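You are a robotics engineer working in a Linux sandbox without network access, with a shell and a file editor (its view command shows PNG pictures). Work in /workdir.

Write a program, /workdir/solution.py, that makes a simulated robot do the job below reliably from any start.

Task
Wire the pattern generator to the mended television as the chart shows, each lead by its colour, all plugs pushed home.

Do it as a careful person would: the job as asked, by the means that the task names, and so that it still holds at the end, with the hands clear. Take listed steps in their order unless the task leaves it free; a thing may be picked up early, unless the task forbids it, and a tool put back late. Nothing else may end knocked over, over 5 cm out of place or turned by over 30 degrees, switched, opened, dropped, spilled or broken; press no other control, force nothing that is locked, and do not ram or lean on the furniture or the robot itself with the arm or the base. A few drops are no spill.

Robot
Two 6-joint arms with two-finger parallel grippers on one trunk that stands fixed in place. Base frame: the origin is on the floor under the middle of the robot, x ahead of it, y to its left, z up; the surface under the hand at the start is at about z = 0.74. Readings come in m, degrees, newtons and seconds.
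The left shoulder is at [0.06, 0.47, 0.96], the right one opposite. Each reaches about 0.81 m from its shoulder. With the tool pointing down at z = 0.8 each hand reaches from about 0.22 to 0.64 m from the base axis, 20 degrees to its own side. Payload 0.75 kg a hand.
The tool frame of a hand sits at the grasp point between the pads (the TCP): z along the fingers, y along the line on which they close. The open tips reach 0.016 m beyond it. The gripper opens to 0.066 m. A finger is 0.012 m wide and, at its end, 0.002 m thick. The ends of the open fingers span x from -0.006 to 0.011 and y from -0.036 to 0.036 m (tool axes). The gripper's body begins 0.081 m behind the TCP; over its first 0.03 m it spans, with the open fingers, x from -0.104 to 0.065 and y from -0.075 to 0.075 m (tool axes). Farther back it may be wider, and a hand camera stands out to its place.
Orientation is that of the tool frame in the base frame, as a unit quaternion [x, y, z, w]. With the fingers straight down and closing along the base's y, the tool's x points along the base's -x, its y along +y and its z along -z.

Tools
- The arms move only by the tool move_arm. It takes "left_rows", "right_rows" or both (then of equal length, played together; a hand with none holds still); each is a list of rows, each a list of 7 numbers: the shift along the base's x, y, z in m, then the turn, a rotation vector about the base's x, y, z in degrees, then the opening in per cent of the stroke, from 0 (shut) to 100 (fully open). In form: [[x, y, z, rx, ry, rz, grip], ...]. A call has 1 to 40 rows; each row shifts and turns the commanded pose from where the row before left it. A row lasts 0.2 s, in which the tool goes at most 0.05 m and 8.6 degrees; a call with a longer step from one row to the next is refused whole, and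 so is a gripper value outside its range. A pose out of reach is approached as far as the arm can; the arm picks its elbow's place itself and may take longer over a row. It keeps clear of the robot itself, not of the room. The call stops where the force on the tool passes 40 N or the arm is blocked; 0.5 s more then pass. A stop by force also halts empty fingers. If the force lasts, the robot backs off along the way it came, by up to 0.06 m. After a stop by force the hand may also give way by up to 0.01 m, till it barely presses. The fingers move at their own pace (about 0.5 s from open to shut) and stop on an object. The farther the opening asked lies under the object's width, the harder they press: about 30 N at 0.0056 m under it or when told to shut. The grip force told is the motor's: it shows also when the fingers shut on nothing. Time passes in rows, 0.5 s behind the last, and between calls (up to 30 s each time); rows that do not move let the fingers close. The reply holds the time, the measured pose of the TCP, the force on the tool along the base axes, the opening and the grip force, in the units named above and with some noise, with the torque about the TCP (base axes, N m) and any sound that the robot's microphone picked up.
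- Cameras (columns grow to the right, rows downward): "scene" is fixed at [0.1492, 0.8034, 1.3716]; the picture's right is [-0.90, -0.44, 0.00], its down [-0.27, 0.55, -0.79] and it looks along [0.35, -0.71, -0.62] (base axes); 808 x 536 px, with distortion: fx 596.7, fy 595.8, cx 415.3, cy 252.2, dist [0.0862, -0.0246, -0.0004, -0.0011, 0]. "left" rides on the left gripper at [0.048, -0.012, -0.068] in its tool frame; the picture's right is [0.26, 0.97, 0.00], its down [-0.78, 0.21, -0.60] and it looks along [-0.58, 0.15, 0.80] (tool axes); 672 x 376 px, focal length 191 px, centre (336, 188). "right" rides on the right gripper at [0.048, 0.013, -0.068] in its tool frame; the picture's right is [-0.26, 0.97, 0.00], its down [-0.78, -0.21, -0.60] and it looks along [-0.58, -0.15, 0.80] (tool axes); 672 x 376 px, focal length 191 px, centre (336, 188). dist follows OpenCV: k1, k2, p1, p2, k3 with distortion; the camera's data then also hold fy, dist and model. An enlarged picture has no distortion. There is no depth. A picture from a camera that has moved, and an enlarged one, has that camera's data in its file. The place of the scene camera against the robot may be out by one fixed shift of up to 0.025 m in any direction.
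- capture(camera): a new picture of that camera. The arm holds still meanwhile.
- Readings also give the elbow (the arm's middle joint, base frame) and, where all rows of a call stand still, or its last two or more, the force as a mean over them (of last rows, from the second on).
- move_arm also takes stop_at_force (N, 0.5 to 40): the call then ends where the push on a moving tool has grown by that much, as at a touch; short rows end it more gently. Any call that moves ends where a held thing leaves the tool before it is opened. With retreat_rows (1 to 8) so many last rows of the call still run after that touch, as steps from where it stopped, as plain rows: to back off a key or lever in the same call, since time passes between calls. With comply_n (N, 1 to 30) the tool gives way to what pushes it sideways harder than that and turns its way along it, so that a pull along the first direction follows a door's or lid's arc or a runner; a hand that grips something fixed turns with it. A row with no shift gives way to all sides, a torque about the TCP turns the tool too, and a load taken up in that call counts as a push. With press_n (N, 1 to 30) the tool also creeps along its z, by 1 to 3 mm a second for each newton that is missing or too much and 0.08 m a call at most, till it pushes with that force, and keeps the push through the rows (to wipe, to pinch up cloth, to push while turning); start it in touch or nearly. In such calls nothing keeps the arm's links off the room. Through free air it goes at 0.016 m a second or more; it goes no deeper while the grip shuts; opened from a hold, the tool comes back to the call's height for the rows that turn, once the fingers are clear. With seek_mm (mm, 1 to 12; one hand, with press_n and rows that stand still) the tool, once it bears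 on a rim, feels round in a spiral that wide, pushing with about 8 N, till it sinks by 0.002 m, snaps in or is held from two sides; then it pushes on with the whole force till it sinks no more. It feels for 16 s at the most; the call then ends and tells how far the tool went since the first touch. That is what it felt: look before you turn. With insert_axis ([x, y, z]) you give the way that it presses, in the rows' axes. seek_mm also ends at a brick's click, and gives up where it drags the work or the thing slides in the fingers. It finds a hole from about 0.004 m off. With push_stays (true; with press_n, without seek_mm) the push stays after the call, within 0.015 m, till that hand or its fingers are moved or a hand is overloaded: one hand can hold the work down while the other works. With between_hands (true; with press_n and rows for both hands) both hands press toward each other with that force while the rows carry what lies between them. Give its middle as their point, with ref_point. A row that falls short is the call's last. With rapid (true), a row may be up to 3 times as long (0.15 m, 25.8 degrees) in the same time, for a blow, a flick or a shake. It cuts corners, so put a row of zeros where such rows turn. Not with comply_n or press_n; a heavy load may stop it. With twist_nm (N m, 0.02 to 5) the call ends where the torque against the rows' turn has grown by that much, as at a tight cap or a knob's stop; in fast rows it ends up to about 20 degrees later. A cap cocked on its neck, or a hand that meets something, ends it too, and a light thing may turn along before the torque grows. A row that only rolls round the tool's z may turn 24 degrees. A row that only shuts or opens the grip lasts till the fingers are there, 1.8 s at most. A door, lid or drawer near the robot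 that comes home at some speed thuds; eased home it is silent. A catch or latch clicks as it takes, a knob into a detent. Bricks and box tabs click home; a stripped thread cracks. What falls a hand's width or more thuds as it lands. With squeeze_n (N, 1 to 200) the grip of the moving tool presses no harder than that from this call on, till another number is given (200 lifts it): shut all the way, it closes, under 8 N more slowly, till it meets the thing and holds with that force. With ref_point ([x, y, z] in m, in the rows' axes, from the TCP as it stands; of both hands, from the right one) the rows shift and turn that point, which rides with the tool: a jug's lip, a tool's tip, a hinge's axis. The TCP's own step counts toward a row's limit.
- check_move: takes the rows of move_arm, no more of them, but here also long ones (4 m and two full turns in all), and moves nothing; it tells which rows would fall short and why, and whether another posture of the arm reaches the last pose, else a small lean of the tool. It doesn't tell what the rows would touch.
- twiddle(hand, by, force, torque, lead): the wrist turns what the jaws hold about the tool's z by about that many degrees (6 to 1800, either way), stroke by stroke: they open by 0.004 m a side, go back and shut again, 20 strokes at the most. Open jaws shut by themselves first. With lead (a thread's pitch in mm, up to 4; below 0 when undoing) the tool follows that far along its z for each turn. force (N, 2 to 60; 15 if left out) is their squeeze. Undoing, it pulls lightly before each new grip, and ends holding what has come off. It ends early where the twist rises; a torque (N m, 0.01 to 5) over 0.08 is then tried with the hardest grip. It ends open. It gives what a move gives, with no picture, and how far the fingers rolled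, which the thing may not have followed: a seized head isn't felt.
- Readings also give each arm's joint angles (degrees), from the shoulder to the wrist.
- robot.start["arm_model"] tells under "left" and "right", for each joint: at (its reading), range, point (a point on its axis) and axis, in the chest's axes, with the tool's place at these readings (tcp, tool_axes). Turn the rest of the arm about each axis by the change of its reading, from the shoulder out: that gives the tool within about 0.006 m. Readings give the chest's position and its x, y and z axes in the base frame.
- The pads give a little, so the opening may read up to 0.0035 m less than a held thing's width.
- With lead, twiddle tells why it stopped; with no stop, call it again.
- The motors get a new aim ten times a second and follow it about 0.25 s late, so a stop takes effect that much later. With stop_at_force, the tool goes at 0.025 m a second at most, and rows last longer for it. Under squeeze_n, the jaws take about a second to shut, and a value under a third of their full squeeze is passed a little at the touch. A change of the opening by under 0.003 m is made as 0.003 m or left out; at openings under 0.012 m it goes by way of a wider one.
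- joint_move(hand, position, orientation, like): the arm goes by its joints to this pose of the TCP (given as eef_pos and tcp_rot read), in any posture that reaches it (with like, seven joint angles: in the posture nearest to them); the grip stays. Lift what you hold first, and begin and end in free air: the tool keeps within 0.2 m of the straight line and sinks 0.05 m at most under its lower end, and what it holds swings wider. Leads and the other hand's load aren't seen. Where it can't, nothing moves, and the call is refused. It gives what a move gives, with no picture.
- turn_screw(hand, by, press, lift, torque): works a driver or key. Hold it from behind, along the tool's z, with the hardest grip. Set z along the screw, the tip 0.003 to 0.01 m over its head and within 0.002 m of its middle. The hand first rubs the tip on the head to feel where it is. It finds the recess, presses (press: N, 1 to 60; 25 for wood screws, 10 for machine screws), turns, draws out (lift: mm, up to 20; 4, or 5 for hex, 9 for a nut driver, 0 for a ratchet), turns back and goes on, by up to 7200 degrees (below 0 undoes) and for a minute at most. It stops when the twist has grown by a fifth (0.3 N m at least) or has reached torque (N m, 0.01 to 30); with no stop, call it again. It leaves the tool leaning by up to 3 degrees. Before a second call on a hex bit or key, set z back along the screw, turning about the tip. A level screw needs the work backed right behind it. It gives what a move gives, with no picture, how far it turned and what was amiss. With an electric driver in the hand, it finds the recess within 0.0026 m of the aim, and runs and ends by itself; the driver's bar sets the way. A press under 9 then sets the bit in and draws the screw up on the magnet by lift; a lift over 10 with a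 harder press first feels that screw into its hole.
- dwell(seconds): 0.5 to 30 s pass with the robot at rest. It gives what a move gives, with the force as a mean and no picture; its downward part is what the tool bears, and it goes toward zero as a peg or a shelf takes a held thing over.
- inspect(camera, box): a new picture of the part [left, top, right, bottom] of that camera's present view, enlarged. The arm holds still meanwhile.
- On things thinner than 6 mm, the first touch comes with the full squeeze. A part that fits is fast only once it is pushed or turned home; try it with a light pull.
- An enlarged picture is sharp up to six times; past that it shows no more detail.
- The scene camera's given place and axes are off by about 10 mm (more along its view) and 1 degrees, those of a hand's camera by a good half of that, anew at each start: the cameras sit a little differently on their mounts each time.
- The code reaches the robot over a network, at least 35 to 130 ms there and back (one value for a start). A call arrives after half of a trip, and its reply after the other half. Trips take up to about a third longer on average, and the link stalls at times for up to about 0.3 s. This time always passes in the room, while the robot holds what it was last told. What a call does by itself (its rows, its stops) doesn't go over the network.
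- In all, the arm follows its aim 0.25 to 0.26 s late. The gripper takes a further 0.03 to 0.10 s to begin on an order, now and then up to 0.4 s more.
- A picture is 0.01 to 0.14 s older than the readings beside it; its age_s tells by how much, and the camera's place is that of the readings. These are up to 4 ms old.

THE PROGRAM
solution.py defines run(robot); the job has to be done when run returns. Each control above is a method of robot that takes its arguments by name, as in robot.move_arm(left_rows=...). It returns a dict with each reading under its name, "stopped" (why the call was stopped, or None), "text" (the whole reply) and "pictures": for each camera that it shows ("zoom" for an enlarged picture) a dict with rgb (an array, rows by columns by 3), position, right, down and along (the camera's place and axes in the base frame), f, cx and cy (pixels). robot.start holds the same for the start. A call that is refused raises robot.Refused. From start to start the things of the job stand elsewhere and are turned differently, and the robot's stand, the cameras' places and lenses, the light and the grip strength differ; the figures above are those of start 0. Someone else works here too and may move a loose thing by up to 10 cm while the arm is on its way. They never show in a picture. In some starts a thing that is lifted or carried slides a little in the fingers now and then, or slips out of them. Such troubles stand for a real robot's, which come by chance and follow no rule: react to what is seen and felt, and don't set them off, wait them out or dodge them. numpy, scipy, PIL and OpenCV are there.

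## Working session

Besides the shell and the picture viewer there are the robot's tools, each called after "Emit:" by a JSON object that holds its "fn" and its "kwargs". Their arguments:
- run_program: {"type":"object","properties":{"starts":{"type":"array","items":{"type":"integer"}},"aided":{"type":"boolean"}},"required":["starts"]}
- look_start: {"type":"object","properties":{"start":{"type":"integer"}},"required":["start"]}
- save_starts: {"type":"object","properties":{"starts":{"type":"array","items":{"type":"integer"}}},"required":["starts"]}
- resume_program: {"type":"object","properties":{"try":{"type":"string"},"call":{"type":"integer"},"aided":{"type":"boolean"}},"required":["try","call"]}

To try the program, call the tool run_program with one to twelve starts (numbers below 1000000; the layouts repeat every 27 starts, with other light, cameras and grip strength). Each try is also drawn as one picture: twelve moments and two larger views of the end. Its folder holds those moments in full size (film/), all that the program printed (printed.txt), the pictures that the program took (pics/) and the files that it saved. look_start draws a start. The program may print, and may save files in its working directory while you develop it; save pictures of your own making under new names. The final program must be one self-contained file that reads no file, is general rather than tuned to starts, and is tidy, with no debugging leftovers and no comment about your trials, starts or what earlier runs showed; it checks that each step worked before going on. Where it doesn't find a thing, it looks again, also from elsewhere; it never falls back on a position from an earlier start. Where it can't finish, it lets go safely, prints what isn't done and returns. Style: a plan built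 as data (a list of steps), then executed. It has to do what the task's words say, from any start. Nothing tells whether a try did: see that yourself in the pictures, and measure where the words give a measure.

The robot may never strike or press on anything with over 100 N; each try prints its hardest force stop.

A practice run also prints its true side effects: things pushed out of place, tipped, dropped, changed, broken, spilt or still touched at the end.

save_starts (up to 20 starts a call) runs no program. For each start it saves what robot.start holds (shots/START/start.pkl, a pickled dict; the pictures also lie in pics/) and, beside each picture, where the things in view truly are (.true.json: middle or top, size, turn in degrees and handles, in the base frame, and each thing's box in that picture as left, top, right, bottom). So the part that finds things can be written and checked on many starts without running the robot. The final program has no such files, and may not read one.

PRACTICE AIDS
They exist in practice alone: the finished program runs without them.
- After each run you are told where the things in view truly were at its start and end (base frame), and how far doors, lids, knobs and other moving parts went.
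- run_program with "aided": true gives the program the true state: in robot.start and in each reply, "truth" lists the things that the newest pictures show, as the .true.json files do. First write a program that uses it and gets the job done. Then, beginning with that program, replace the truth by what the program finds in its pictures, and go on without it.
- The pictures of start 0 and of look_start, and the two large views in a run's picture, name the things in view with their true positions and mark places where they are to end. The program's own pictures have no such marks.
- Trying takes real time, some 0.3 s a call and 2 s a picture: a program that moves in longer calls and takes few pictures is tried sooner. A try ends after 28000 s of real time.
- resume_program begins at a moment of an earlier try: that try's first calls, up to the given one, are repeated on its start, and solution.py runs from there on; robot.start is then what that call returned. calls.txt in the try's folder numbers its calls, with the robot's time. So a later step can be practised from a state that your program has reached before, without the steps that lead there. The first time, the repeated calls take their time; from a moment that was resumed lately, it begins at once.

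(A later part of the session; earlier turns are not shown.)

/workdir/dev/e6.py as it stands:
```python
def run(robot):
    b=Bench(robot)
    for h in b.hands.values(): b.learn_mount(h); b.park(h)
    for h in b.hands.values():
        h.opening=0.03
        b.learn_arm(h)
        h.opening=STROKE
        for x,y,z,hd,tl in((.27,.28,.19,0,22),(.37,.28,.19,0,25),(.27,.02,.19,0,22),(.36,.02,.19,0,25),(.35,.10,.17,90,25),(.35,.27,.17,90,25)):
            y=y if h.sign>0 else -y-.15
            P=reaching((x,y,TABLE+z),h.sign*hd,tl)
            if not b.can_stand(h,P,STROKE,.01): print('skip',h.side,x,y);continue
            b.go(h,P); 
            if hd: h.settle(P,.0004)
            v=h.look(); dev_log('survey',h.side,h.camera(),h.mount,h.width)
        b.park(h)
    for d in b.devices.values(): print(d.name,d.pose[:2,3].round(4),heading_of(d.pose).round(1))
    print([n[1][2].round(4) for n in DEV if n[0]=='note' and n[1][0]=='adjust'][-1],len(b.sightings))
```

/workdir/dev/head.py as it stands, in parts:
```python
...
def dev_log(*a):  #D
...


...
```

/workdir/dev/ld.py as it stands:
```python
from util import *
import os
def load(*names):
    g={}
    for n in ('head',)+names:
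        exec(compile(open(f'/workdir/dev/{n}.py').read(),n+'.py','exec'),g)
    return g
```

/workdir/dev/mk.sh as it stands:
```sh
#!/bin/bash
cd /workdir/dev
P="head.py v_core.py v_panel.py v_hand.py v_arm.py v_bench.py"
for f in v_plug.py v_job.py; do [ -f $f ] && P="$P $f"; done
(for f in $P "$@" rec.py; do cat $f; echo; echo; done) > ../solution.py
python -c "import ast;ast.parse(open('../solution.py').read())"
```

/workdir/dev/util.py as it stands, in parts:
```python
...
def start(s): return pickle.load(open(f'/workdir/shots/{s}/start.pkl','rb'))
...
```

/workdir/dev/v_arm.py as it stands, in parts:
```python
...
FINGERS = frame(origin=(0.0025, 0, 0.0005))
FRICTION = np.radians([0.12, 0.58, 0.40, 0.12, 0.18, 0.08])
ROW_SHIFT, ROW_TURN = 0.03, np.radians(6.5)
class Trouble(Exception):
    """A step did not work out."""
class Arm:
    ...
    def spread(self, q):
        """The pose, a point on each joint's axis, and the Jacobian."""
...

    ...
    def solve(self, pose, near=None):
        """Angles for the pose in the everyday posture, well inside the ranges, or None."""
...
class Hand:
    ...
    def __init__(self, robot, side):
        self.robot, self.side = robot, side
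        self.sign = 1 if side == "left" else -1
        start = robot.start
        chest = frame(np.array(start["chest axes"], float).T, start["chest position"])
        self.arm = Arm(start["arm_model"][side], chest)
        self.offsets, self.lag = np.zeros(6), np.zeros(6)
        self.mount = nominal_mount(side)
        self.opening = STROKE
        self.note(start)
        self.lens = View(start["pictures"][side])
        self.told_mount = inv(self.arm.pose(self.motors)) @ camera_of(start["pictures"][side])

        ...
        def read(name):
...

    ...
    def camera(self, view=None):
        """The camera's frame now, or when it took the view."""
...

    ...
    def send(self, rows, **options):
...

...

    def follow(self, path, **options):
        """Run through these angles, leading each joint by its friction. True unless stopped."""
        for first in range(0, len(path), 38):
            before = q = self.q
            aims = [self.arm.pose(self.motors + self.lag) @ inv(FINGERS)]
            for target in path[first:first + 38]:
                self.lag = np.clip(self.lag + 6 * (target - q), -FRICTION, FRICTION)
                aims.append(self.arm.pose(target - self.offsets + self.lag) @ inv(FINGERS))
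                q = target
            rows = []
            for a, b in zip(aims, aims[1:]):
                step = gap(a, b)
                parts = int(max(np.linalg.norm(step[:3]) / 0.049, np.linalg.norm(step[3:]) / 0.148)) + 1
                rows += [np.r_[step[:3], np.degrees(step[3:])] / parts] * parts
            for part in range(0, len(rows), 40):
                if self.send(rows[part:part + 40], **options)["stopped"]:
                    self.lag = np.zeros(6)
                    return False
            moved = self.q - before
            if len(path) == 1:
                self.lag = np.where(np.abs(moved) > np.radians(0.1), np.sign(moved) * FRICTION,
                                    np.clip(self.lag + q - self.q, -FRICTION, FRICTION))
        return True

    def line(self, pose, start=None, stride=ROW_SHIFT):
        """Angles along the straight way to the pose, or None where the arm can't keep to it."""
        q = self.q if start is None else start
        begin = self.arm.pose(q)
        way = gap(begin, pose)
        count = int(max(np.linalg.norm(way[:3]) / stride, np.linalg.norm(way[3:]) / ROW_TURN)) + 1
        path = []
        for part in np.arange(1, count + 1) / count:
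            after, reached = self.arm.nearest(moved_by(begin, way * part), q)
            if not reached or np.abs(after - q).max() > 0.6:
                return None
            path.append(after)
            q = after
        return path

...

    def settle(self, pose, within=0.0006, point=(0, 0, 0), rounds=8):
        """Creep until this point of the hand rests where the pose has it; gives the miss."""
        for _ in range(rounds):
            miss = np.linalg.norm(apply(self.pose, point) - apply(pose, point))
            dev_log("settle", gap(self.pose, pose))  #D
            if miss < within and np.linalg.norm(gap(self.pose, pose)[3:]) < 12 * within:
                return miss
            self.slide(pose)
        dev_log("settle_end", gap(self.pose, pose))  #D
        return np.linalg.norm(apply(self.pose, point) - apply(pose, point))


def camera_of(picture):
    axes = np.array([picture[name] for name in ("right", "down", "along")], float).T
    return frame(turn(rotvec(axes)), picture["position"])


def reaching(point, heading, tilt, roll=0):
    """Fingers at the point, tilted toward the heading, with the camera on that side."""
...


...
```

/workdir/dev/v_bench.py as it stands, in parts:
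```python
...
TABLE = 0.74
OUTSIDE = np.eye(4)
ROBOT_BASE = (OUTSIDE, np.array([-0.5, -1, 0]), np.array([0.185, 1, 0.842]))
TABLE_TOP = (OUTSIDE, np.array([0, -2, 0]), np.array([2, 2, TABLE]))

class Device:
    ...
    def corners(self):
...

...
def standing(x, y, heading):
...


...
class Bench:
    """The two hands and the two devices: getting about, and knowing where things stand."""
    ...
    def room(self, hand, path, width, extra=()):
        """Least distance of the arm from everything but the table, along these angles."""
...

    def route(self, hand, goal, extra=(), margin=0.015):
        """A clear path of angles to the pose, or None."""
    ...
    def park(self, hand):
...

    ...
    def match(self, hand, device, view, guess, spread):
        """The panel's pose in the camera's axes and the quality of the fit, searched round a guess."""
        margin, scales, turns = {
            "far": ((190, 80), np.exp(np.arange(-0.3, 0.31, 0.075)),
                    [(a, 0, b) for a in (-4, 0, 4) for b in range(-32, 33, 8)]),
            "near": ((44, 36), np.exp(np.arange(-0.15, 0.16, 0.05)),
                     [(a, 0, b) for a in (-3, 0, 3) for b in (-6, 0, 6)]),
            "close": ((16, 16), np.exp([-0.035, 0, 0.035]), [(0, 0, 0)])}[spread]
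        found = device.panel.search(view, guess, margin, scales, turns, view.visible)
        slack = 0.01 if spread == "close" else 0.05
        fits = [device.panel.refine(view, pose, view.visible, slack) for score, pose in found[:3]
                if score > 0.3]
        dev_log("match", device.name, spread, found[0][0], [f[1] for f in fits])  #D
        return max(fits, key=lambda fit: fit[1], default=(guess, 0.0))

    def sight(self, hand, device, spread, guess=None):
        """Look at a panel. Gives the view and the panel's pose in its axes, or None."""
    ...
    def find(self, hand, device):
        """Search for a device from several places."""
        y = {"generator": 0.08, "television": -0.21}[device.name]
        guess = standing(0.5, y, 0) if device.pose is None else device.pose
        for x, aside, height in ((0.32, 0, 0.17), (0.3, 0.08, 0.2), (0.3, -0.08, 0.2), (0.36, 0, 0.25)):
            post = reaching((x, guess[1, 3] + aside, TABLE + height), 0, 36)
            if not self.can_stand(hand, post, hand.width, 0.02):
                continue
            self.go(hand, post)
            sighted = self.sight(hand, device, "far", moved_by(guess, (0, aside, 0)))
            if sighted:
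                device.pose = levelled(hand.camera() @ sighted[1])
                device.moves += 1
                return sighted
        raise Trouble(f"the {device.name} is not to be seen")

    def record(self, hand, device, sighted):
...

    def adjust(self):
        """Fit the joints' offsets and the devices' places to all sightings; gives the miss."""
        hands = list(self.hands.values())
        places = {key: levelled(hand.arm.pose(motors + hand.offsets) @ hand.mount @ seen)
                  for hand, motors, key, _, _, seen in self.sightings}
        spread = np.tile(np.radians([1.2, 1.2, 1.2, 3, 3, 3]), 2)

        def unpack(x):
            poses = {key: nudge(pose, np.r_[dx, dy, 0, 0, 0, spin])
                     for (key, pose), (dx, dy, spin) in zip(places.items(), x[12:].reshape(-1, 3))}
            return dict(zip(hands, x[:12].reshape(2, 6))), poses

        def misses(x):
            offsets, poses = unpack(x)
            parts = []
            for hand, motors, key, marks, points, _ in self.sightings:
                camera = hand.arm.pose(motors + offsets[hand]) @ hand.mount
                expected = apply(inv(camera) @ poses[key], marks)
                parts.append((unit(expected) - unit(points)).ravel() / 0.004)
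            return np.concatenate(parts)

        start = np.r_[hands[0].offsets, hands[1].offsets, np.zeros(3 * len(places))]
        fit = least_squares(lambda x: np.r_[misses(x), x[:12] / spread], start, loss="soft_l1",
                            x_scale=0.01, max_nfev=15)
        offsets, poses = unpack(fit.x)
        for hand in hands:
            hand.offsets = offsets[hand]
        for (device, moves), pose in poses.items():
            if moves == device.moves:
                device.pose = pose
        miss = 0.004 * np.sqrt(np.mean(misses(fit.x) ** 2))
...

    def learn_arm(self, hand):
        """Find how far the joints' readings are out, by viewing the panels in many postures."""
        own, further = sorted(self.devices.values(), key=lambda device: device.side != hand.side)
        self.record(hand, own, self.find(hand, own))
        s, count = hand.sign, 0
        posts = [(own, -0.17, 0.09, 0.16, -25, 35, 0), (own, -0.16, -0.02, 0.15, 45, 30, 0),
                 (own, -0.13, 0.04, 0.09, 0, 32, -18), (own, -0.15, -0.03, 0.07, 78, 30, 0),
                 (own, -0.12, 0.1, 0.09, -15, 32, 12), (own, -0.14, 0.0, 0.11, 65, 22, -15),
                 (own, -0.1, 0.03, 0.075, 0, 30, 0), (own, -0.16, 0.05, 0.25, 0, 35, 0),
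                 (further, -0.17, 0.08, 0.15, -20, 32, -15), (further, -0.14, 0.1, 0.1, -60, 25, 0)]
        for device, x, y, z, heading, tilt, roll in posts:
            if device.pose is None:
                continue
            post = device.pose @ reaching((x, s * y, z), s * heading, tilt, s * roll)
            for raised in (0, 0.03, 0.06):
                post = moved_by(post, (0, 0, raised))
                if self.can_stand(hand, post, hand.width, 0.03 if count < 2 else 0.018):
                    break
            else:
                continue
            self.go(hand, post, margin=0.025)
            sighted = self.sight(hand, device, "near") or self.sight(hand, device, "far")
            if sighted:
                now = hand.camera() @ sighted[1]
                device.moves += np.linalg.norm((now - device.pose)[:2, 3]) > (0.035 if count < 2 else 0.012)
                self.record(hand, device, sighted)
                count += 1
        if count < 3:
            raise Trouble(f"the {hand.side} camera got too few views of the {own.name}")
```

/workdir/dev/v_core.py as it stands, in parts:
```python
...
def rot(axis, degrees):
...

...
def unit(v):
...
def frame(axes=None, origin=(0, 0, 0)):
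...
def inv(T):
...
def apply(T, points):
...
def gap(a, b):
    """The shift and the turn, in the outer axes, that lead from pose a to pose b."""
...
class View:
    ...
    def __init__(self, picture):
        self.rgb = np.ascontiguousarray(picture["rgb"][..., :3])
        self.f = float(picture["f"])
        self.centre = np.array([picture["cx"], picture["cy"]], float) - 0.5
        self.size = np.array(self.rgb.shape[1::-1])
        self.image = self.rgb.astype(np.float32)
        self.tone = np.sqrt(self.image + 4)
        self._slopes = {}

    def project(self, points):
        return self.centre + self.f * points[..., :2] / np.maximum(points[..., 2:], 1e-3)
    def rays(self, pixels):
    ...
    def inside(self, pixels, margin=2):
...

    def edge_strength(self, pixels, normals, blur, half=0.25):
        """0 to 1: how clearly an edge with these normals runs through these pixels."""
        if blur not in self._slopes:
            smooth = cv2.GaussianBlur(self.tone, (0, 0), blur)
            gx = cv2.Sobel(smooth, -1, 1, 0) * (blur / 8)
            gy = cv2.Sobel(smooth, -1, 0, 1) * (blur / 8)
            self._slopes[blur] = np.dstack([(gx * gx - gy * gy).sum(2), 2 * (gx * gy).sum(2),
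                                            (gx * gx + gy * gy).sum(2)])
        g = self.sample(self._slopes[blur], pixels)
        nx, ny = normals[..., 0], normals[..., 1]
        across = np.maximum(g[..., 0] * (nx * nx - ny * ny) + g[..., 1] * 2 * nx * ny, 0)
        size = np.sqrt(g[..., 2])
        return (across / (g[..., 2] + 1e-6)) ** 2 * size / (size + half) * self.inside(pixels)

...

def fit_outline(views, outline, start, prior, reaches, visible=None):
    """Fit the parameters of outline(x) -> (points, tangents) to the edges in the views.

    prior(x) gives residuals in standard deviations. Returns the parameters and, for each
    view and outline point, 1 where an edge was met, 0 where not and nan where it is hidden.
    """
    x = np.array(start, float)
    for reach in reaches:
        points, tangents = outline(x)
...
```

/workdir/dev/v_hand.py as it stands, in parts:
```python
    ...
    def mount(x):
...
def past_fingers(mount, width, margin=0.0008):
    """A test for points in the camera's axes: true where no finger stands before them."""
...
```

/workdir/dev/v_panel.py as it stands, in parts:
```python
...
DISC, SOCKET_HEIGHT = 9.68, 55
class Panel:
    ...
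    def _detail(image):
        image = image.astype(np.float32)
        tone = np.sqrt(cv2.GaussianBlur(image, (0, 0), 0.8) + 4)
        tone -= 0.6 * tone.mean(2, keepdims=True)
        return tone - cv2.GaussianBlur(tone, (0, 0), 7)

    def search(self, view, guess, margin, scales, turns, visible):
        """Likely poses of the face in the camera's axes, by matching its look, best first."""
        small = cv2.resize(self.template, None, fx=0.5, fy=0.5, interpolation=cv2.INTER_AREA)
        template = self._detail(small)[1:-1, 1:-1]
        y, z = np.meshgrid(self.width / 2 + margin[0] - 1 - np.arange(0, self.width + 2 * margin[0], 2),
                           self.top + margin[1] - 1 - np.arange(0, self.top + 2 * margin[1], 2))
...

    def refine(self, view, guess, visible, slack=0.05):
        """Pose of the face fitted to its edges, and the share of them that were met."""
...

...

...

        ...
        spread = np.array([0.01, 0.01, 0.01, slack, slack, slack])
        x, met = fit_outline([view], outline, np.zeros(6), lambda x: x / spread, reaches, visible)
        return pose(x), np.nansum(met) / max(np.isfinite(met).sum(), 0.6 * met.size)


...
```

View /tmp/a.png

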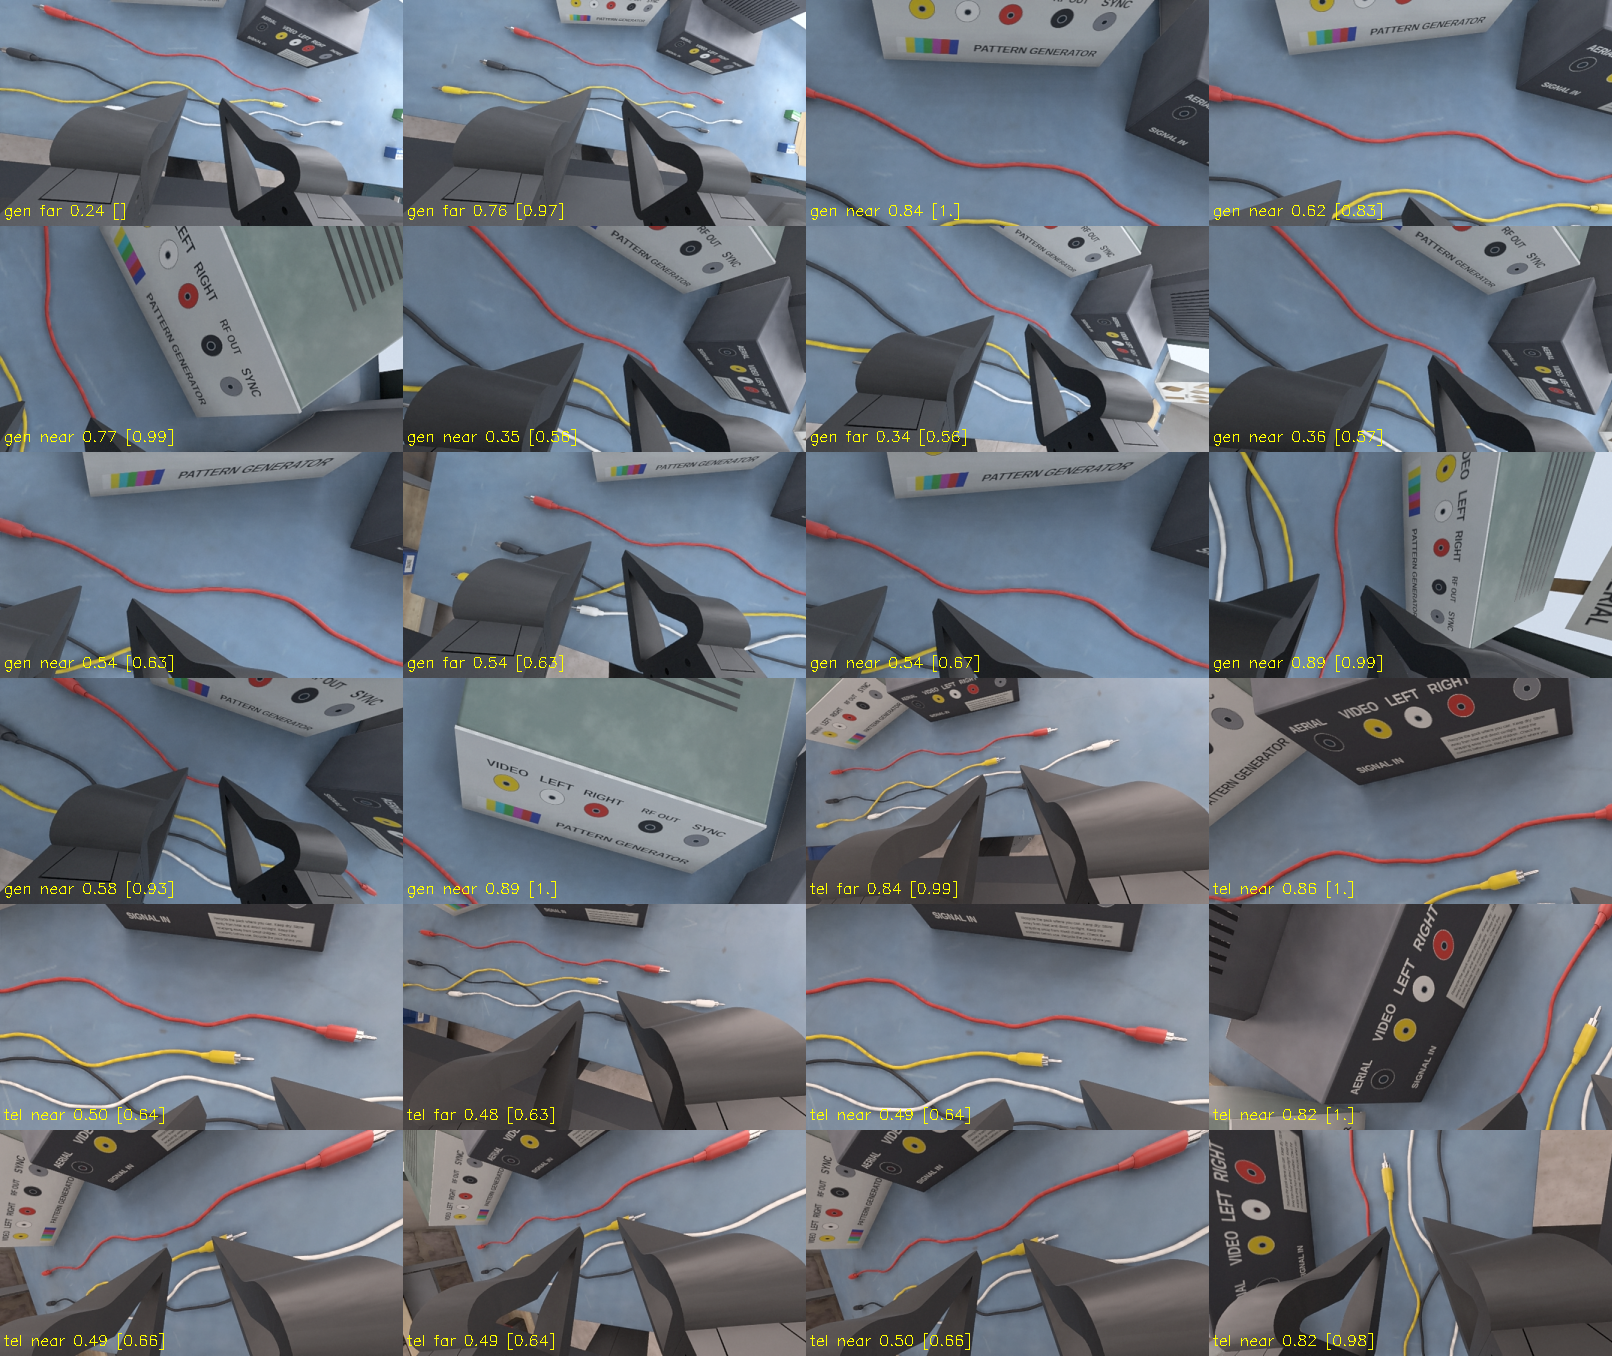

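```bash
cd /workdir/dev; python - <<'E'
s=open('v_core.py').read()
s=s.replace('''        self._slopes = {}

''','''        self._slopes, self._free = {}, None
        self.visible = lambda points: points[..., 2] > 0.01

''',1)
s=s.replace('''    def edge_strength(''','''    def free(self):
        """A mask of the pixels that look past the hand."""
        if self._free is None:
            w, h = self.size
            pixels = np.dstack(np.meshgrid(np.arange(1.5, w, 4), np.arange(1.5, h, 4)))
            coarse = self.visible(0.3 * self.rays(pixels)).astype(np.float32)
            self._free = cv2.resize(cv2.erode(coarse, np.ones((3, 3))), (w, h))
        return self._free

    def flat(self, plane, shape, image):
        """The image on a grid whose pixel (column, row, 1) lies at plane @ that, and what is seen of it."""
        lens = np.array([[self.f, 0, self.centre[0]], [0, self.f, self.centre[1]], [0, 0, 1]])
        flags = cv2.INTER_LINEAR | cv2.WARP_INVERSE_MAP
        size = (int(shape[1]), int(shape[0]))
        ahead = np.add.outer(plane[2, 1] * np.arange(size[1]), plane[2, 0] * np.arange(size[0])) > -plane[2, 2]
        seen = cv2.warpPerspective(self.free(), lens @ plane, size, flags=flags) > 0.99
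        return (cv2.warpPerspective(image, lens @ plane, size, flags=flags, borderMode=cv2.BORDER_REPLICATE),
                (seen & ahead).astype(np.float32))

    def edge_strength(''',1)
s=s.replace('def fit_outline(views, outline, start, prior, reaches, visible=None):','def fit_outline(views, outline, start, prior, reaches, visible=None):')
open('v_core.py','w').write(s)

s=open('v_panel.py').read()
a=s.index('    def search(');b=s.index('    def refine(')
s=s[:a]+'''    def search(self, view, guess, margin, scales, turns):
        """Likely poses of the face in the camera's axes, by matching its look, best first."""
        small = cv2.resize(self.template, None, fx=0.5, fy=0.5, interpolation=cv2.INTER_AREA)
        template = self._detail(small)[1:-1, 1:-1]
        whole = (template ** 2).sum()
        shape = (self.top // 2 + margin[1], self.width // 2 + margin[0])
        grid = np.array([[0, 0, 0], [-2, 0, self.width / 2 + margin[0] - 1],
                         [0, -2, self.top + margin[1] - 1], [0, 0, 1000]]) / 1000
        middle = frame(origin=(0, 0, SOCKET_HEIGHT / 1000))
        blur = max(0.3, 0.0007 * view.f / np.linalg.norm(guess[:3, 3]))
        smooth = cv2.GaussianBlur(view.image, (0, 0), blur)
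        matches = []
        for angles in turns:
            for scale in scales:
                pose = guess @ middle @ frame(rot("xyz", angles))
                pose[:3, 3] *= scale
                pose = pose @ inv(middle)
                image, seen = view.flat((pose @ grid)[:3], shape, smooth)
                detail = self._detail(image) * cv2.erode(seen, np.ones((3, 3)))[..., None]
                fit = cv2.matchTemplate(detail, template, cv2.TM_CCORR)
                power = cv2.boxFilter(np.einsum("ijk,ijk->ij", detail, detail), -1, template.shape[1::-1],
                                      anchor=(0, 0), normalize=False)[:fit.shape[0], :fit.shape[1]]
                _, score, _, (col, row) = cv2.minMaxLoc(fit / np.sqrt((power + 0.05 * whole) * whole))
                shift = np.array([0, margin[0] - 2 * (col - 1), margin[1] - 2 * (row - 1)]) / 1000
                matches.append((score, pose @ frame(origin=shift)))
        return sorted(matches, key=lambda m: -m[0])

'''+s[b:]
s=s.replace("def refine(self, view, guess, visible, slack=0.05):","def refine(self, view, guess, slack=0.05):").replace("reaches, visible)","reaches, view.visible)")
s=s.replace("tone -= 0.6 * tone.mean(2, keepdims=True)","tone = cv2.transform(tone, np.eye(3) - 0.2)")
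open('v_panel.py','w').write(s)

s=open('v_arm.py').read()
s=s.replace('FRICTION = np.radians([0.12, 0.58, 0.40, 0.12, 0.18, 0.08])','PLAY = np.radians([0.13, 0.62, 0.36, 0.13, 0.18, 0.1])')
s=s.replace("self.offsets, self.lag = np.zeros(6), np.zeros(6)","self.offsets, self.lag, self.play = np.zeros(6), np.zeros(6), PLAY")
a=s.index('    def follow(');b=s.index('    def line(')
s=s[:a]+'''    def command(self, aims, **options):
        """Lead the motors' aim, which lies self.lag off their angles, through these angles."""
        poses = [self.arm.pose(q - self.offsets) @ inv(FINGERS) for q in [self.q + self.lag, *aims]]
        rows = []
        for a, b in zip(poses, poses[1:]):
            step = gap(a, b)
            parts = int(max(np.linalg.norm(step[:3]) / 0.049, np.linalg.norm(step[3:]) / 0.148)) + 1
            rows += [np.r_[step[:3], np.degrees(step[3:])] / parts] * parts
        for first in range(0, len(rows), 40):
            if self.send(rows[first:first + 40], **options)["stopped"]:
                self.lag = np.zeros(6)
                return False
        return True

    def follow(self, path, **options):
        """Run through these angles, leading each joint by its friction. True unless stopped."""
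        aims, lag = [], self.lag
        for before, target in zip([self.q, *path], path):
            lag = np.clip(lag + 4 * (target - before), -self.play, self.play)
            aims.append(target + lag)
        if not self.command(aims, **options):
            return False
        self.lag = lag
        return True

    def creep(self, pose, point):
        """One small step toward the pose, sparing the joints that would have to turn back."""
        now, _, J = self.arm.spread(self.q)
        J[:3] += np.cross(J[3:].T, now[:3, :3] @ point).T
        weights = np.array([1, 1, 1, 0.05, 0.05, 0.05])
        miss = np.r_[apply(pose, point) - apply(now, point), gap(now, pose)[3:]] * weights
        J = J * weights[:, None]
        ridge = 1e-5 * np.eye(6)
        step = np.linalg.solve(J.T @ J + ridge, J.T @ miss)
        slack = self.play - np.sign(step) * self.lag
        J = J * (np.abs(step) > np.minimum(0.25 * slack, np.radians(0.15)))
        step = np.linalg.solve(J.T @ J + ridge, J.T @ miss)
        ahead = np.clip(np.abs(step) / np.radians(0.1), 0, 1) * 0.8 * (np.sign(step) * self.play - self.lag)
        before, aim = self.q, self.q + self.lag + step + ahead
        if self.command([aim]):
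            moved, lag = self.q - before, aim - self.q
            slid = np.abs(moved) > np.radians(0.08)
            way = np.sign(np.where(slid, moved, lag))
            at_edge = slid | (way * lag > self.play)
            self.play = np.clip(self.play + 0.3 * at_edge * (way * lag - self.play), 0.4 * PLAY, 1.8 * PLAY)
            self.lag = np.where(at_edge, way * self.play, lag)

'''+s[b:]
a=s.index('    def settle(');b=s.index('def camera_of')
s=s[:a]+'''    def settle(self, pose, within=0.0007, point=(0, 0, 0), rounds=10):
        """Creep until this point of the hand rests where the pose has it; gives the miss."""
        for left in range(rounds, -1, -1):
            miss = np.linalg.norm(apply(self.pose, point) - apply(pose, point))
            dev_log("settle", left, miss, gap(self.pose, pose), self.play)  #D
            if left == 0 or miss < within and np.linalg.norm(gap(self.pose, pose)[3:]) < 18 * within:
                return miss
            self.creep(pose, np.array(point, float))


'''+s[b:]
open('v_arm.py','w').write(s)

s=open('v_bench.py').read()
s=s.replace("margin, scales, turns, view.visible)","margin, scales, turns)").replace("refine(view, pose, view.visible, slack) for score, pose in found[:3]\n                if score > 0.3]","refine(view, pose, slack) for score, pose in found[:2] if score > 0.3]")
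s=s.replace("((0.32, 0, 0.17), (0.3, 0.08, 0.2), (0.3, -0.08, 0.2), (0.36, 0, 0.25))","((0.34, 0, 0.22), (0.32, 0.09, 0.24), (0.32, -0.09, 0.24), (0.29, 0, 0.2))").replace("TABLE + height), 0, 36)","TABLE + height), 0, 48)")
a=s.index('    def learn_arm(')
s=s[:a]+'''    def telling(self, hand, device, q):
        """What a view of the panel in this posture tells of the offsets and the two devices."""
        pose, _, J = hand.arm.spread(q)
        eye = (pose @ hand.mount)[:3, 3]
        column = 6 + 3 * list(self.devices).index(device.name)
        rows = []
        for mark in apply(device.pose, device.corners()):
            shift = np.zeros((3, 12))
            shift[:, :6] = J[:3] + np.cross(J[3:].T, mark - pose[:3, 3]).T
            shift[:, column:column + 3] = -np.c_[np.eye(3)[:, :2], np.cross([0, 0, 1], mark - device.pose[:3, 3])]
            ray = mark - eye
            rows.append((shift - np.outer(unit(ray), unit(ray) @ shift)) / np.linalg.norm(ray) / 0.004)
        rows = np.vstack(rows)
        return rows.T @ rows

    def viewpoints(self, hand):
        """Postures, far apart, in which the hand's camera has a whole panel in view."""
        chance, found = np.random.default_rng(1), []
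        visible = past_fingers(hand.mount, hand.opening)
        known = [device for device in self.devices.values() if device.pose is not None]
        for k in range(1500):
            device = known[k % len(known)]
            x, y, z, heading, tilt, roll = chance.uniform([-0.24, -0.2, 0.07, -60, 15, -25],
                                                          [-0.06, 0.2, 0.26, 100, 55, 25])
            post = device.pose @ reaching((x, y, z), hand.sign * heading, tilt, roll)
            marks = apply(inv(post @ hand.mount) @ device.pose, device.marks())
            facing = -apply(inv(device.pose) @ post, hand.mount[:3, 3])[0] / np.linalg.norm(marks, axis=1).mean()
            if facing < 0.42 or not (hand.lens.inside(hand.lens.project(marks), 14) & visible(marks)).all():
                continue
            q = hand.arm.solve(post)
            if q is not None and q[4] > 0.45 and self.room(hand, [q], hand.opening) > 0.025:
                found.append((device, post, self.telling(hand, device, q)))
        return found

    def learn_arm(self, hand, wanted=7):
        """Find how far the joints' readings are out, by viewing the panels in many postures."""
        known = np.diag(1 / np.r_[OFFSET_SPREAD, [0.1] * 6] ** 2)
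        hand.opening = 0.04
        for device in self.devices.values():
            if device.side == hand.side or device.pose is None:
                self.record(hand, device, self.find(hand, device))
                known += self.telling(hand, device, hand.q)
        posts, count = self.viewpoints(hand), 0
        for _ in range(min(2 * wanted, len(posts))):
            gains = [np.linalg.slogdet(known + told)[1] for _, _, told in posts]
            device, post, told = posts.pop(int(np.argmax(gains)))
            path = self.route(hand, post, margin=0.025)
            if path is None or not hand.follow(path):
                continue
            sighted = self.sight(hand, device, "near") or self.sight(hand, device, "far")
            if sighted:
                off = np.linalg.norm((hand.camera() @ sighted[1] - device.pose)[:2, 3])
                device.moves += off > (0.05 if count < 2 else 0.02)
                self.record(hand, device, sighted)
                known, count = known + told, count + 1
            if count == wanted:
                return
        if count < 3:
            raise Trouble(f"the {hand.side} camera got too few views of the panels")
'''
s=s.replace("        spread = np.tile(np.radians([1.2, 1.2, 1.2, 3, 3, 3]), 2)\n","").replace("x[:12] / spread]","x[:12] / np.tile(OFFSET_SPREAD, 2)]")
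s=s.replace("OUTSIDE = np.eye(4)\n","OUTSIDE = np.eye(4)\nOFFSET_SPREAD = np.radians([1.0, 1.2, 1.2, 3, 3, 3])\n")
s=s.replace('''        for x, aside, height in''','''        for x, aside, height in''')
open('v_bench.py','w').write(s)
E
python - <<'E'
s=open('/workdir/dev/e6.py').read()
s=s.replace("        h.opening=0.03\n","")
open('/workdir/dev/e6.py','w').write(s)
E
cat > t_vp.py <<'E'
from ld import *
globals().update(load('v_core','v_panel','v_hand','v_arm','v_bench'))
import time
class R: start=start(0)
b=Bench(R)
b.devices['generator'].pose=standing(.51,.15,20);b.devices['television'].pose=standing(.49,-.11,-1)
for h in b.hands.values(): h.motors=h.arm.solve(reaching((0.31, h.sign * 0.5, TABLE + 0.2), h.sign * 60, 10));h.opening=.04
for h in b.hands.values():
    for y in(.17,.08,-.01,-.12,-.21,-.3):
        P=reaching((.34,y,.96),0,48);q=h.arm.solve(P);print(h.side,y,None if q is None else np.degrees(q).round())
    t=time.time();P=b.viewpoints(h);print(len(P),time.time()-t)
    known = np.diag(1 / np.r_[OFFSET_SPREAD, [0.1] * 6] ** 2)
    for i in range(8):
        d,p,t=P.pop(int(np.argmax([np.linalg.slogdet(known+t)[1] for _,_,t in P])));known+=t
        C=np.linalg.inv(known)
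        print(d.name[:3],p[:3,3].round(2),np.degrees(h.arm.solve(p)).round(),np.degrees(np.sqrt(np.diag(C)))[:6].round(2),np.sqrt(np.diag(C))[6:8].round(4))
E
python t_vp.py
```

```text
left 0.17 [ 67.   3. 120. -60.  52. -76.]
left 0.08 [ 72.  17. 100. -55.  59. -80.]
left -0.01 [ 75.  32.  75. -51.  67. -87.]
left -0.12 None
left -0.21 None
left -0.3 None
58 0.4714372158050537
gen [0.46 0.03 0.87] [  61.   49.   61.  -48.   67. -101.] [0.98 0.59 1.05 0.83 1.95 1.95] [0.0104 0.0115]
tel [ 0.38 -0.09  0.88] [ 69.  42.  78. -69.  32. -87.] [0.97 0.53 0.84 0.76 1.6  1.51] [0.0088 0.0094]
gen [0.32 0.25 0.91] [ 67.  -1. 141. -75.  49. -36.] [0.96 0.25 0.48 0.33 0.13 0.58] [0.0054 0.0078]
tel [0.3  0.09 0.96] [ 70.  22.  84. -29.  80. -80.] [0.96 0.17 0.23 0.13 0.1  0.14] [0.0054 0.0076]
tel [ 0.39 -0.12  0.92] [ 73.  56.  43. -54.  60. -94.] [0.96 0.14 0.2  0.12 0.1  0.13] [0.0054 0.0076]
gen [0.31 0.23 1.  ] [ 57.  -5. 111. -24.  71. -60.] [0.96 0.13 0.17 0.1  0.09 0.12] [0.0054 0.0076]
gen [0.37 0.15 0.89] [ 67.  30.  98. -57.  74. -50.] [0.96 0.12 0.16 0.1  0.08 0.11] [0.0054 0.0076]
tel [ 0.34 -0.06  0.98] [  65.   24.   84.  -16.   31. -146.] [0.96 0.11 0.15 0.1  0.08 0.1 ] [0.0054 0.0076]
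right 0.17 None
right 0.08 [ 77.  49.  45. -48.  78. -96.]
right -0.01 [ 74.  29.  81. -52.  65. -85.]
right -0.12 [ 70.  11. 110. -57.  56. -78.]
right -0.21 [ 64.  -3. 128. -61.  49. -76.]
right -0.3 [ 53. -17. 142. -64.  41. -82.]
56 0.4951040744781494
tel [ 0.4  -0.09  0.84] [ 68.  50.  72. -55.  84. -86.] [0.98 0.57 1.07 1.41 1.94 1.59] [0.1 0.1]
gen [0.41 0.01 0.9 ] [  58.   31.   86.  -29.   28. -131.] [0.96 0.55 1.02 0.77 0.86 0.85] [0.0108 0.0082]
tel [ 0.37 -0.24  0.9 ] [ 57.   6. 135. -85.  43. -40.] [0.96 0.18 0.27 0.2  0.12 0.53] [0.0105 0.0078]
tel [ 0.33 -0.22  0.92] [ 54.   7. 110. -23.  65. -81.] [0.96 0.15 0.2  0.15 0.09 0.24] [0.0104 0.0076]
gen [ 0.42 -0.02  0.83] [ 61.  39.  85. -51.  38. -70.] [0.96 0.13 0.18 0.12 0.09 0.2 ] [0.0104 0.0076]
gen [0.33 0.16 0.97] [  74.   43.   58.  -44.   40. -123.] [0.96 0.13 0.17 0.11 0.09 0.15] [0.0104 0.0076]
tel [ 0.38 -0.1   0.93] [ 60.  40.  60. -26.  95. -22.] [0.96 0.12 0.16 0.09 0.08 0.14] [0.0104 0.0076]
gen [ 0.45 -0.01  0.9 ] [ 60.  37.  77. -50.  47. -90.] [0.96 0.11 0.16 0.09 0.08 0.13] [0.0104 0.0076]
```

```bash
cd /workdir/dev; python - <<'E'
s=open('v_bench.py').read()
s=s.replace('''        for device in self.devices.values():
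            if device.side == hand.side or device.pose is None:
                self.record(hand, device, self.find(hand, device))
                known += self.telling(hand, device, hand.q)
''','')
s=s.replace('''            post = reaching((x, guess[1, 3] + aside, TABLE + height), 0, 48)
''','''            y = hand.sign * max(0.0, hand.sign * (guess[1, 3] + aside))
            post = reaching((x, y, TABLE + height), 0, 48)
''')
s=s.replace('''        y = {"generator": 0.08, "television": -0.21}[device.name]
        guess = standing(0.5, y, 0) if device.pose is None else device.pose
''','''        ahead = standing(0.5, 0.08 if device.side == "left" else -0.21, 0)
        guess = ahead if device.pose is None else device.pose
''')
s=s.replace("for k in range(1500):","for k in range(2500):")
s=s.replace('''            if count == wanted:
                return
''','''            if count == wanted:
                break
''')
open('v_bench.py','w').write(s)
s=open('e6.py').read()
s=s.replace('''    for h in b.hands.values():
        b.learn_arm''','''    for d in b.devices.values():
        h=b.hands[d.side]; b.record(h,d,b.find(h,d)); b.park(h)
    for h in b.hands.values():
        b.learn_arm''').replace("h.settle(P,.0004)","h.settle(P,.0005)")
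open('e6.py','w').write(s)
E
./mk.sh e6.py
```

```text
(no output)
```

Emit:
{"fn": "run_program", "kwargs": {"starts": [0,1,3,12,13,18]}}

```text
start 0: the program ran to its end; ended at 148 s after 106 calls; force stops 0; side effects: none; picture: runs/009_start0/film.png
truly, at the start (base frame, m): yellow lead middle [0.325, 0.134, 0.743]; yellow plug middle [0.267, 0.413, 0.746], turned 5.0 degrees; yellow plug middle [0.372, -0.147, 0.746], turned 5.0 degrees; white lead middle [0.32, -0.074, 0.743]; white plug middle [0.279, 0.21, 0.746], turned -172.0 degrees; white plug middle [0.368, -0.359, 0.746], turned 7.0 degrees; red lead middle [0.414, 0.034, 0.742]; red plug middle [0.418, 0.325, 0.746], turned -179.0 degrees; red plug middle [0.413, -0.257, 0.746], turned -179.0 degrees; black lead middle [0.32, 0.067, 0.742]; black plug middle [0.336, 0.354, 0.747], turned -2.0 degrees; black plug middle [0.309, -0.219, 0.747], turned 0.0 degrees; pattern generator middle [0.581, 0.176, 0.788], turned -70.0 degrees; mended television middle [0.627, -0.111, 0.862], turned -91.0 degrees; wiring chart middle [0.747, 0.238, 0.88], turned -92.0 degrees
truly, at the end (base frame, m): yellow lead middle [0.325, 0.134, 0.743]; yellow plug middle [0.267, 0.413, 0.746], turned 5.0 degrees; yellow plug middle [0.372, -0.147, 0.746], turned 5.0 degrees; white lead middle [0.32, -0.074, 0.743]; white plug middle [0.279, 0.21, 0.746], turned -172.0 degrees; white plug middle [0.368, -0.359, 0.746], turned 7.0 degrees; red lead middle [0.414, 0.034, 0.742]; red plug middle [0.418, 0.325, 0.746], turned -179.0 degrees; red plug middle [0.413, -0.257, 0.746], turned -179.0 degrees; black lead middle [0.32, 0.067, 0.742]; black plug middle [0.336, 0.354, 0.747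], turned -2.0 degrees; black plug middle [0.309, -0.219, 0.747], turned 0.0 degrees; blue fuse pack middle [0.322, -0.64, 0.751], turned -84.0 degrees; green battery pack middle [0.452, -0.64, 0.749], turned -95.0 degrees; brown flat box lid flap middle [0.402, -0.734, 0.741], turned to 0.0 degrees (shut 90.0, open 0.0); brown flat box left lid wing middle [0.286, -0.832, 0.741], turned to 0.0 degrees (shut 90.0, open 0.0)
truly, parts that move: brown flat box lid flap turns from 90 (shut) to 0 (open) degrees: 0 at the start, 0 to 0 on the way, 0 at the end; brown flat box left lid wing turns from 90 (shut) to 0 (open) degrees: 0 at the start, 0 to 0 on the way, 0 at the end
generator [0.5194 0.1494] 20.3
television [ 0.5016 -0.1089] -0.7
0.0016 16
cpu 13

start 1: the program ran to its end; ended at 135 s after 95 calls; force stops 0; side effects: none; picture: runs/009_start1/film.png
truly, at the start (base frame, m): yellow lead middle [0.388, -0.065, 0.743]; yellow plug middle [0.358, 0.221, 0.746], turned 5.0 degrees; yellow plug middle [0.415, -0.35, 0.746], turned -171.0 degrees; white lead middle [0.358, -0.165, 0.742]; white plug middle [0.314, 0.123, 0.746], turned 8.0 degrees; white plug middle [0.402, -0.452, 0.746], turned 6.0 degrees; red lead middle [0.497, -0.133, 0.742]; red plug middle [0.516, 0.157, 0.746], turned 178.0 degrees; red plug middle [0.481, -0.424, 0.746], turned 177.0 degrees; black lead middle [0.411, 0.017, 0.743]; black plug middle [0.428, 0.3, 0.747], turned -5.0 degrees; black plug middle [0.391, -0.267, 0.747], turned -174.0 degrees; pattern generator middle [0.638, 0.08, 0.788], turned -87.0 degrees; mended television middle [0.671, -0.196, 0.862], turned -88.0 degrees
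truly, at the end (base frame, m): yellow lead middle [0.388, -0.065, 0.743]; yellow plug middle [0.358, 0.221, 0.746], turned 5.0 degrees; yellow plug middle [0.415, -0.35, 0.746], turned -171.0 degrees; white lead middle [0.358, -0.165, 0.742]; white plug middle [0.314, 0.123, 0.746], turned 8.0 degrees; white plug middle [0.402, -0.452, 0.746], turned 6.0 degrees; red lead middle [0.497, -0.133, 0.742]; red plug middle [0.516, 0.157, 0.746], turned 178.0 degrees; red plug middle [0.481, -0.424, 0.746], turned 177.0 degrees; black lead middle [0.411, 0.017, 0.743]; black plug middle [0.428, 0.3, 0.747], turned -5.0 degrees; black plug middle [0.391, -0.267, 0.747], turned -174.0 degrees; blue fuse pack middle [0.372, -0.74, 0.751], turned -84.0 degrees; green battery pack middle [0.502, -0.74, 0.749], turned -95.0 degrees; brown flat box lid flap middle [0.452, -0.834, 0.741], turned to 0.0 degrees (shut 90.0, open 0.0)
truly, parts that move: brown flat box lid flap turns from 90 (shut) to 0 (open) degrees: 0 at the start, 0 to 0 on the way, 0 at the end
generator [0.5609 0.076 ] 3.0
television [ 0.5345 -0.1996] 1.8
0.0013 16
cpu 13

start 3: the program ran to its end; ended at 147 s after 103 calls; force stops 0; side effects: none; picture: runs/009_start3/film.png
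truly, at the start (base frame, m): yellow lead middle [0.375, 0.051, 0.742]; yellow plug middle [0.397, 0.34, 0.746], turned -178.0 degrees; yellow plug middle [0.369, -0.239, 0.746], turned -4.0 degrees; white lead middle [0.292, -0.026, 0.742]; white plug middle [0.292, 0.265, 0.746], turned 0.0 degrees; white plug middle [0.294, -0.317, 0.746], turned -2.0 degrees; red lead middle [0.445, -0.082, 0.743]; red plug middle [0.414, 0.205, 0.746], turned -172.0 degrees; red plug middle [0.482, -0.369, 0.746], turned 4.0 degrees; black lead middle [0.397, 0.102, 0.746]; black plug middle [0.331, 0.384, 0.747], turned -167.0 degrees; black plug middle [0.479, -0.176, 0.747], turned 10.0 degrees; pattern generator middle [0.553, 0.136, 0.788], turned -78.0 degrees; mended television middle [0.65, -0.169, 0.862], turned -94.0 degrees
truly, at the end (base frame, m): yellow lead middle [0.375, 0.051, 0.742]; yellow plug middle [0.397, 0.34, 0.746], turned -178.0 degrees; yellow plug middle [0.369, -0.239, 0.746], turned -4.0 degrees; white lead middle [0.292, -0.026, 0.742]; white plug middle [0.292, 0.265, 0.746], turned 0.0 degrees; white plug middle [0.294, -0.317, 0.746], turned -2.0 degrees; red lead middle [0.445, -0.082, 0.743]; red plug middle [0.414, 0.205, 0.746], turned -172.0 degrees; red plug middle [0.482, -0.369, 0.746], turned 4.0 degrees; black lead middle [0.397, 0.102, 0.746]; black plug middle [0.331, 0.384, 0.747], turned -167.0 degrees; black plug middle [0.479, -0.176, 0.747], turned 10.0 degrees; blue fuse pack middle [0.322, -0.69, 0.751], turned -84.0 degrees; green battery pack middle [0.452, -0.69, 0.749], turned -95.0 degrees; brown flat box lid flap middle [0.402, -0.784, 0.741], turned to 0.0 degrees (shut 90.0, open 0.0); brown flat box left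 lid wing middle [0.286, -0.882, 0.741], turned to 0.0 degrees (shut 90.0, open 0.0)
truly, parts that move: brown flat box lid flap turns from 90 (shut) to 0 (open) degrees: 0 at the start, 0 to 0 on the way, 0 at the end; brown flat box left lid wing turns from 90 (shut) to 0 (open) degrees: 0 at the start, 0 to 0 on the way, 0 at the end
generator [0.4759 0.1191] 11.8
television [ 0.5116 -0.1617] -3.7
0.0011 16
cpu 13

start 12: the program ran to its end; ended at 139 s after 100 calls; force stops 0; side effects: none; picture: runs/009_start12/film.png
truly, at the start (base frame, m): yellow lead middle [0.462, -0.145, 0.742]; yellow plug middle [0.5, 0.139, 0.746], turned -21.0 degrees; yellow plug middle [0.467, -0.435, 0.746], turned -6.0 degrees; white lead middle [0.319, -0.049, 0.742]; white plug middle [0.36, 0.238, 0.746], turned -9.0 degrees; white plug middle [0.278, -0.338, 0.746], turned 177.0 degrees; red lead middle [0.406, -0.027, 0.742]; red plug middle [0.476, 0.255, 0.746], turned 168.0 degrees; red plug middle [0.338, -0.31, 0.746], turned 167.0 degrees; black lead middle [0.296, 0.031, 0.742]; black plug middle [0.321, 0.318, 0.747], turned -5.0 degrees; black plug middle [0.275, -0.257, 0.747], turned -1.0 degrees; pattern generator middle [0.619, 0.093, 0.788], turned -86.0 degrees
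truly, at the end (base frame, m): yellow lead middle [0.462, -0.145, 0.742]; yellow plug middle [0.5, 0.139, 0.746], turned -21.0 degrees; yellow plug middle [0.467, -0.435, 0.746], turned -6.0 degrees; white lead middle [0.319, -0.049, 0.742]; white plug middle [0.36, 0.238, 0.746], turned -9.0 degrees; white plug middle [0.278, -0.338, 0.746], turned 177.0 degrees; red lead middle [0.406, -0.027, 0.742]; red plug middle [0.476, 0.255, 0.746], turned 168.0 degrees; red plug middle [0.338, -0.31, 0.746], turned 167.0 degrees; black lead middle [0.296, 0.031, 0.742]; black plug middle [0.321, 0.318, 0.747], turned -5.0 degrees; black plug middle [0.275, -0.257, 0.747], turned -1.0 degrees
truly, parts that move: brown flat box lid flap turns from 90 (shut) to 0 (open) degrees: 0 at the start, 0 to 0 on the way, 0 at the end
generator [0.5477 0.0941] 4.5
television [ 0.5039 -0.2024] -10.8
0.0027 16
cpu 13

start 13: the program ran to its end; ended at 162 s after 104 calls; force stops 0; side effects: none; picture: runs/009_start13/film.png
truly, at the start (base frame, m): yellow lead middle [0.434, -0.017, 0.744]; yellow plug middle [0.401, 0.266, 0.746], turned 0.0 degrees; yellow plug middle [0.422, -0.3, 0.746], turned -12.0 degrees; white lead middle [0.442, -0.205, 0.742]; white plug middle [0.49, 0.082, 0.746], turned -10.0 degrees; white plug middle [0.395, -0.492, 0.746], turned -12.0 degrees; red lead middle [0.415, 0.004, 0.742]; red plug middle [0.447, 0.293, 0.746], turned 176.0 degrees; red plug middle [0.382, -0.285, 0.746], turned 176.0 degrees; black lead middle [0.363, -0.108, 0.742]; black plug middle [0.36, 0.181, 0.747], turned 0.0 degrees; black plug middle [0.368, -0.396, 0.747], turned 0.0 degrees; pattern generator middle [0.608, 0.096, 0.788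], turned -97.0 degrees; mended television middle [0.659, -0.192, 0.862], turned -90.0 degrees; wiring chart middle [0.768, 0.126, 0.88], turned -87.0 degrees
truly, at the end (base frame, m): yellow lead middle [0.434, -0.017, 0.744]; yellow plug middle [0.401, 0.266, 0.746], turned 0.0 degrees; yellow plug middle [0.422, -0.3, 0.746], turned -12.0 degrees; white lead middle [0.442, -0.205, 0.742]; white plug middle [0.49, 0.082, 0.746], turned -10.0 degrees; white plug middle [0.395, -0.492, 0.746], turned -12.0 degrees; red lead middle [0.415, 0.004, 0.742]; red plug middle [0.447, 0.293, 0.746], turned 176.0 degrees; red plug middle [0.382, -0.285, 0.746], turned 176.0 degrees; black lead middle [0.363, -0.108, 0.742]; black plug middle [0.36, 0.181, 0.747], turned 0.0 degrees; black plug middle [0.368, -0.396, 0.747], turned 0.0 degrees; blue fuse pack middle [0.372, -0.74, 0.751], turned -84.0 degrees; green battery pack middle [0.502, -0.74, 0.749], turned -95.0 degrees
generator [0.5397 0.1047] -6.5
television [ 0.5314 -0.1919] -0.3
0.0015 16
cpu 13

start 18: the program ran to its end; ended at 156 s after 99 calls; force stops 0; side effects: none; picture: runs/009_start18/film.png
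truly, at the start (base frame, m): yellow lead middle [0.421, -0.072, 0.745]; yellow plug middle [0.429, 0.216, 0.746], turned 173.0 degrees; yellow plug middle [0.412, -0.359, 0.746], turned -19.0 degrees; white lead middle [0.307, 0.074, 0.742]; white plug middle [0.323, 0.364, 0.746], turned -3.0 degrees; white plug middle [0.293, -0.217, 0.746], turned -5.0 degrees; red lead middle [0.416, 0.049, 0.745]; red plug middle [0.427, 0.336, 0.746], turned 0.0 degrees; red plug middle [0.487, -0.22, 0.746], turned -146.0 degrees; black lead middle [0.415, -0.112, 0.742]; black plug middle [0.371, 0.172, 0.747], turned 8.0 degrees; black plug middle [0.462, -0.396, 0.747], turned 8.0 degrees; pattern generator middle [0.625, 0.154, 0.788], turned -66.0 degrees
truly, at the end (base frame, m): yellow lead middle [0.421, -0.072, 0.745]; yellow plug middle [0.429, 0.216, 0.746], turned 173.0 degrees; yellow plug middle [0.412, -0.359, 0.746], turned -19.0 degrees; white lead middle [0.307, 0.074, 0.742]; white plug middle [0.323, 0.364, 0.746], turned -3.0 degrees; white plug middle [0.293, -0.217, 0.746], turned -5.0 degrees; red lead middle [0.416, 0.049, 0.745]; red plug middle [0.427, 0.336, 0.746], turned 0.0 degrees; red plug middle [0.487, -0.22, 0.746], turned -146.0 degrees; black lead middle [0.415, -0.112, 0.742]; black plug middle [0.371, 0.172, 0.747], turned 8.0 degrees; black plug middle [0.462, -0.396, 0.747], turned 8.0 degrees
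truly, parts that move: brown flat box lid flap turns from 90 (shut) to 0 (open) degrees: 0 at the start, 0 to 0 on the way, 0 at the end
generator [0.5594 0.1248] 24.3
television [ 0.5191 -0.1649] -0.7
0.0015 16
cpu 13
```

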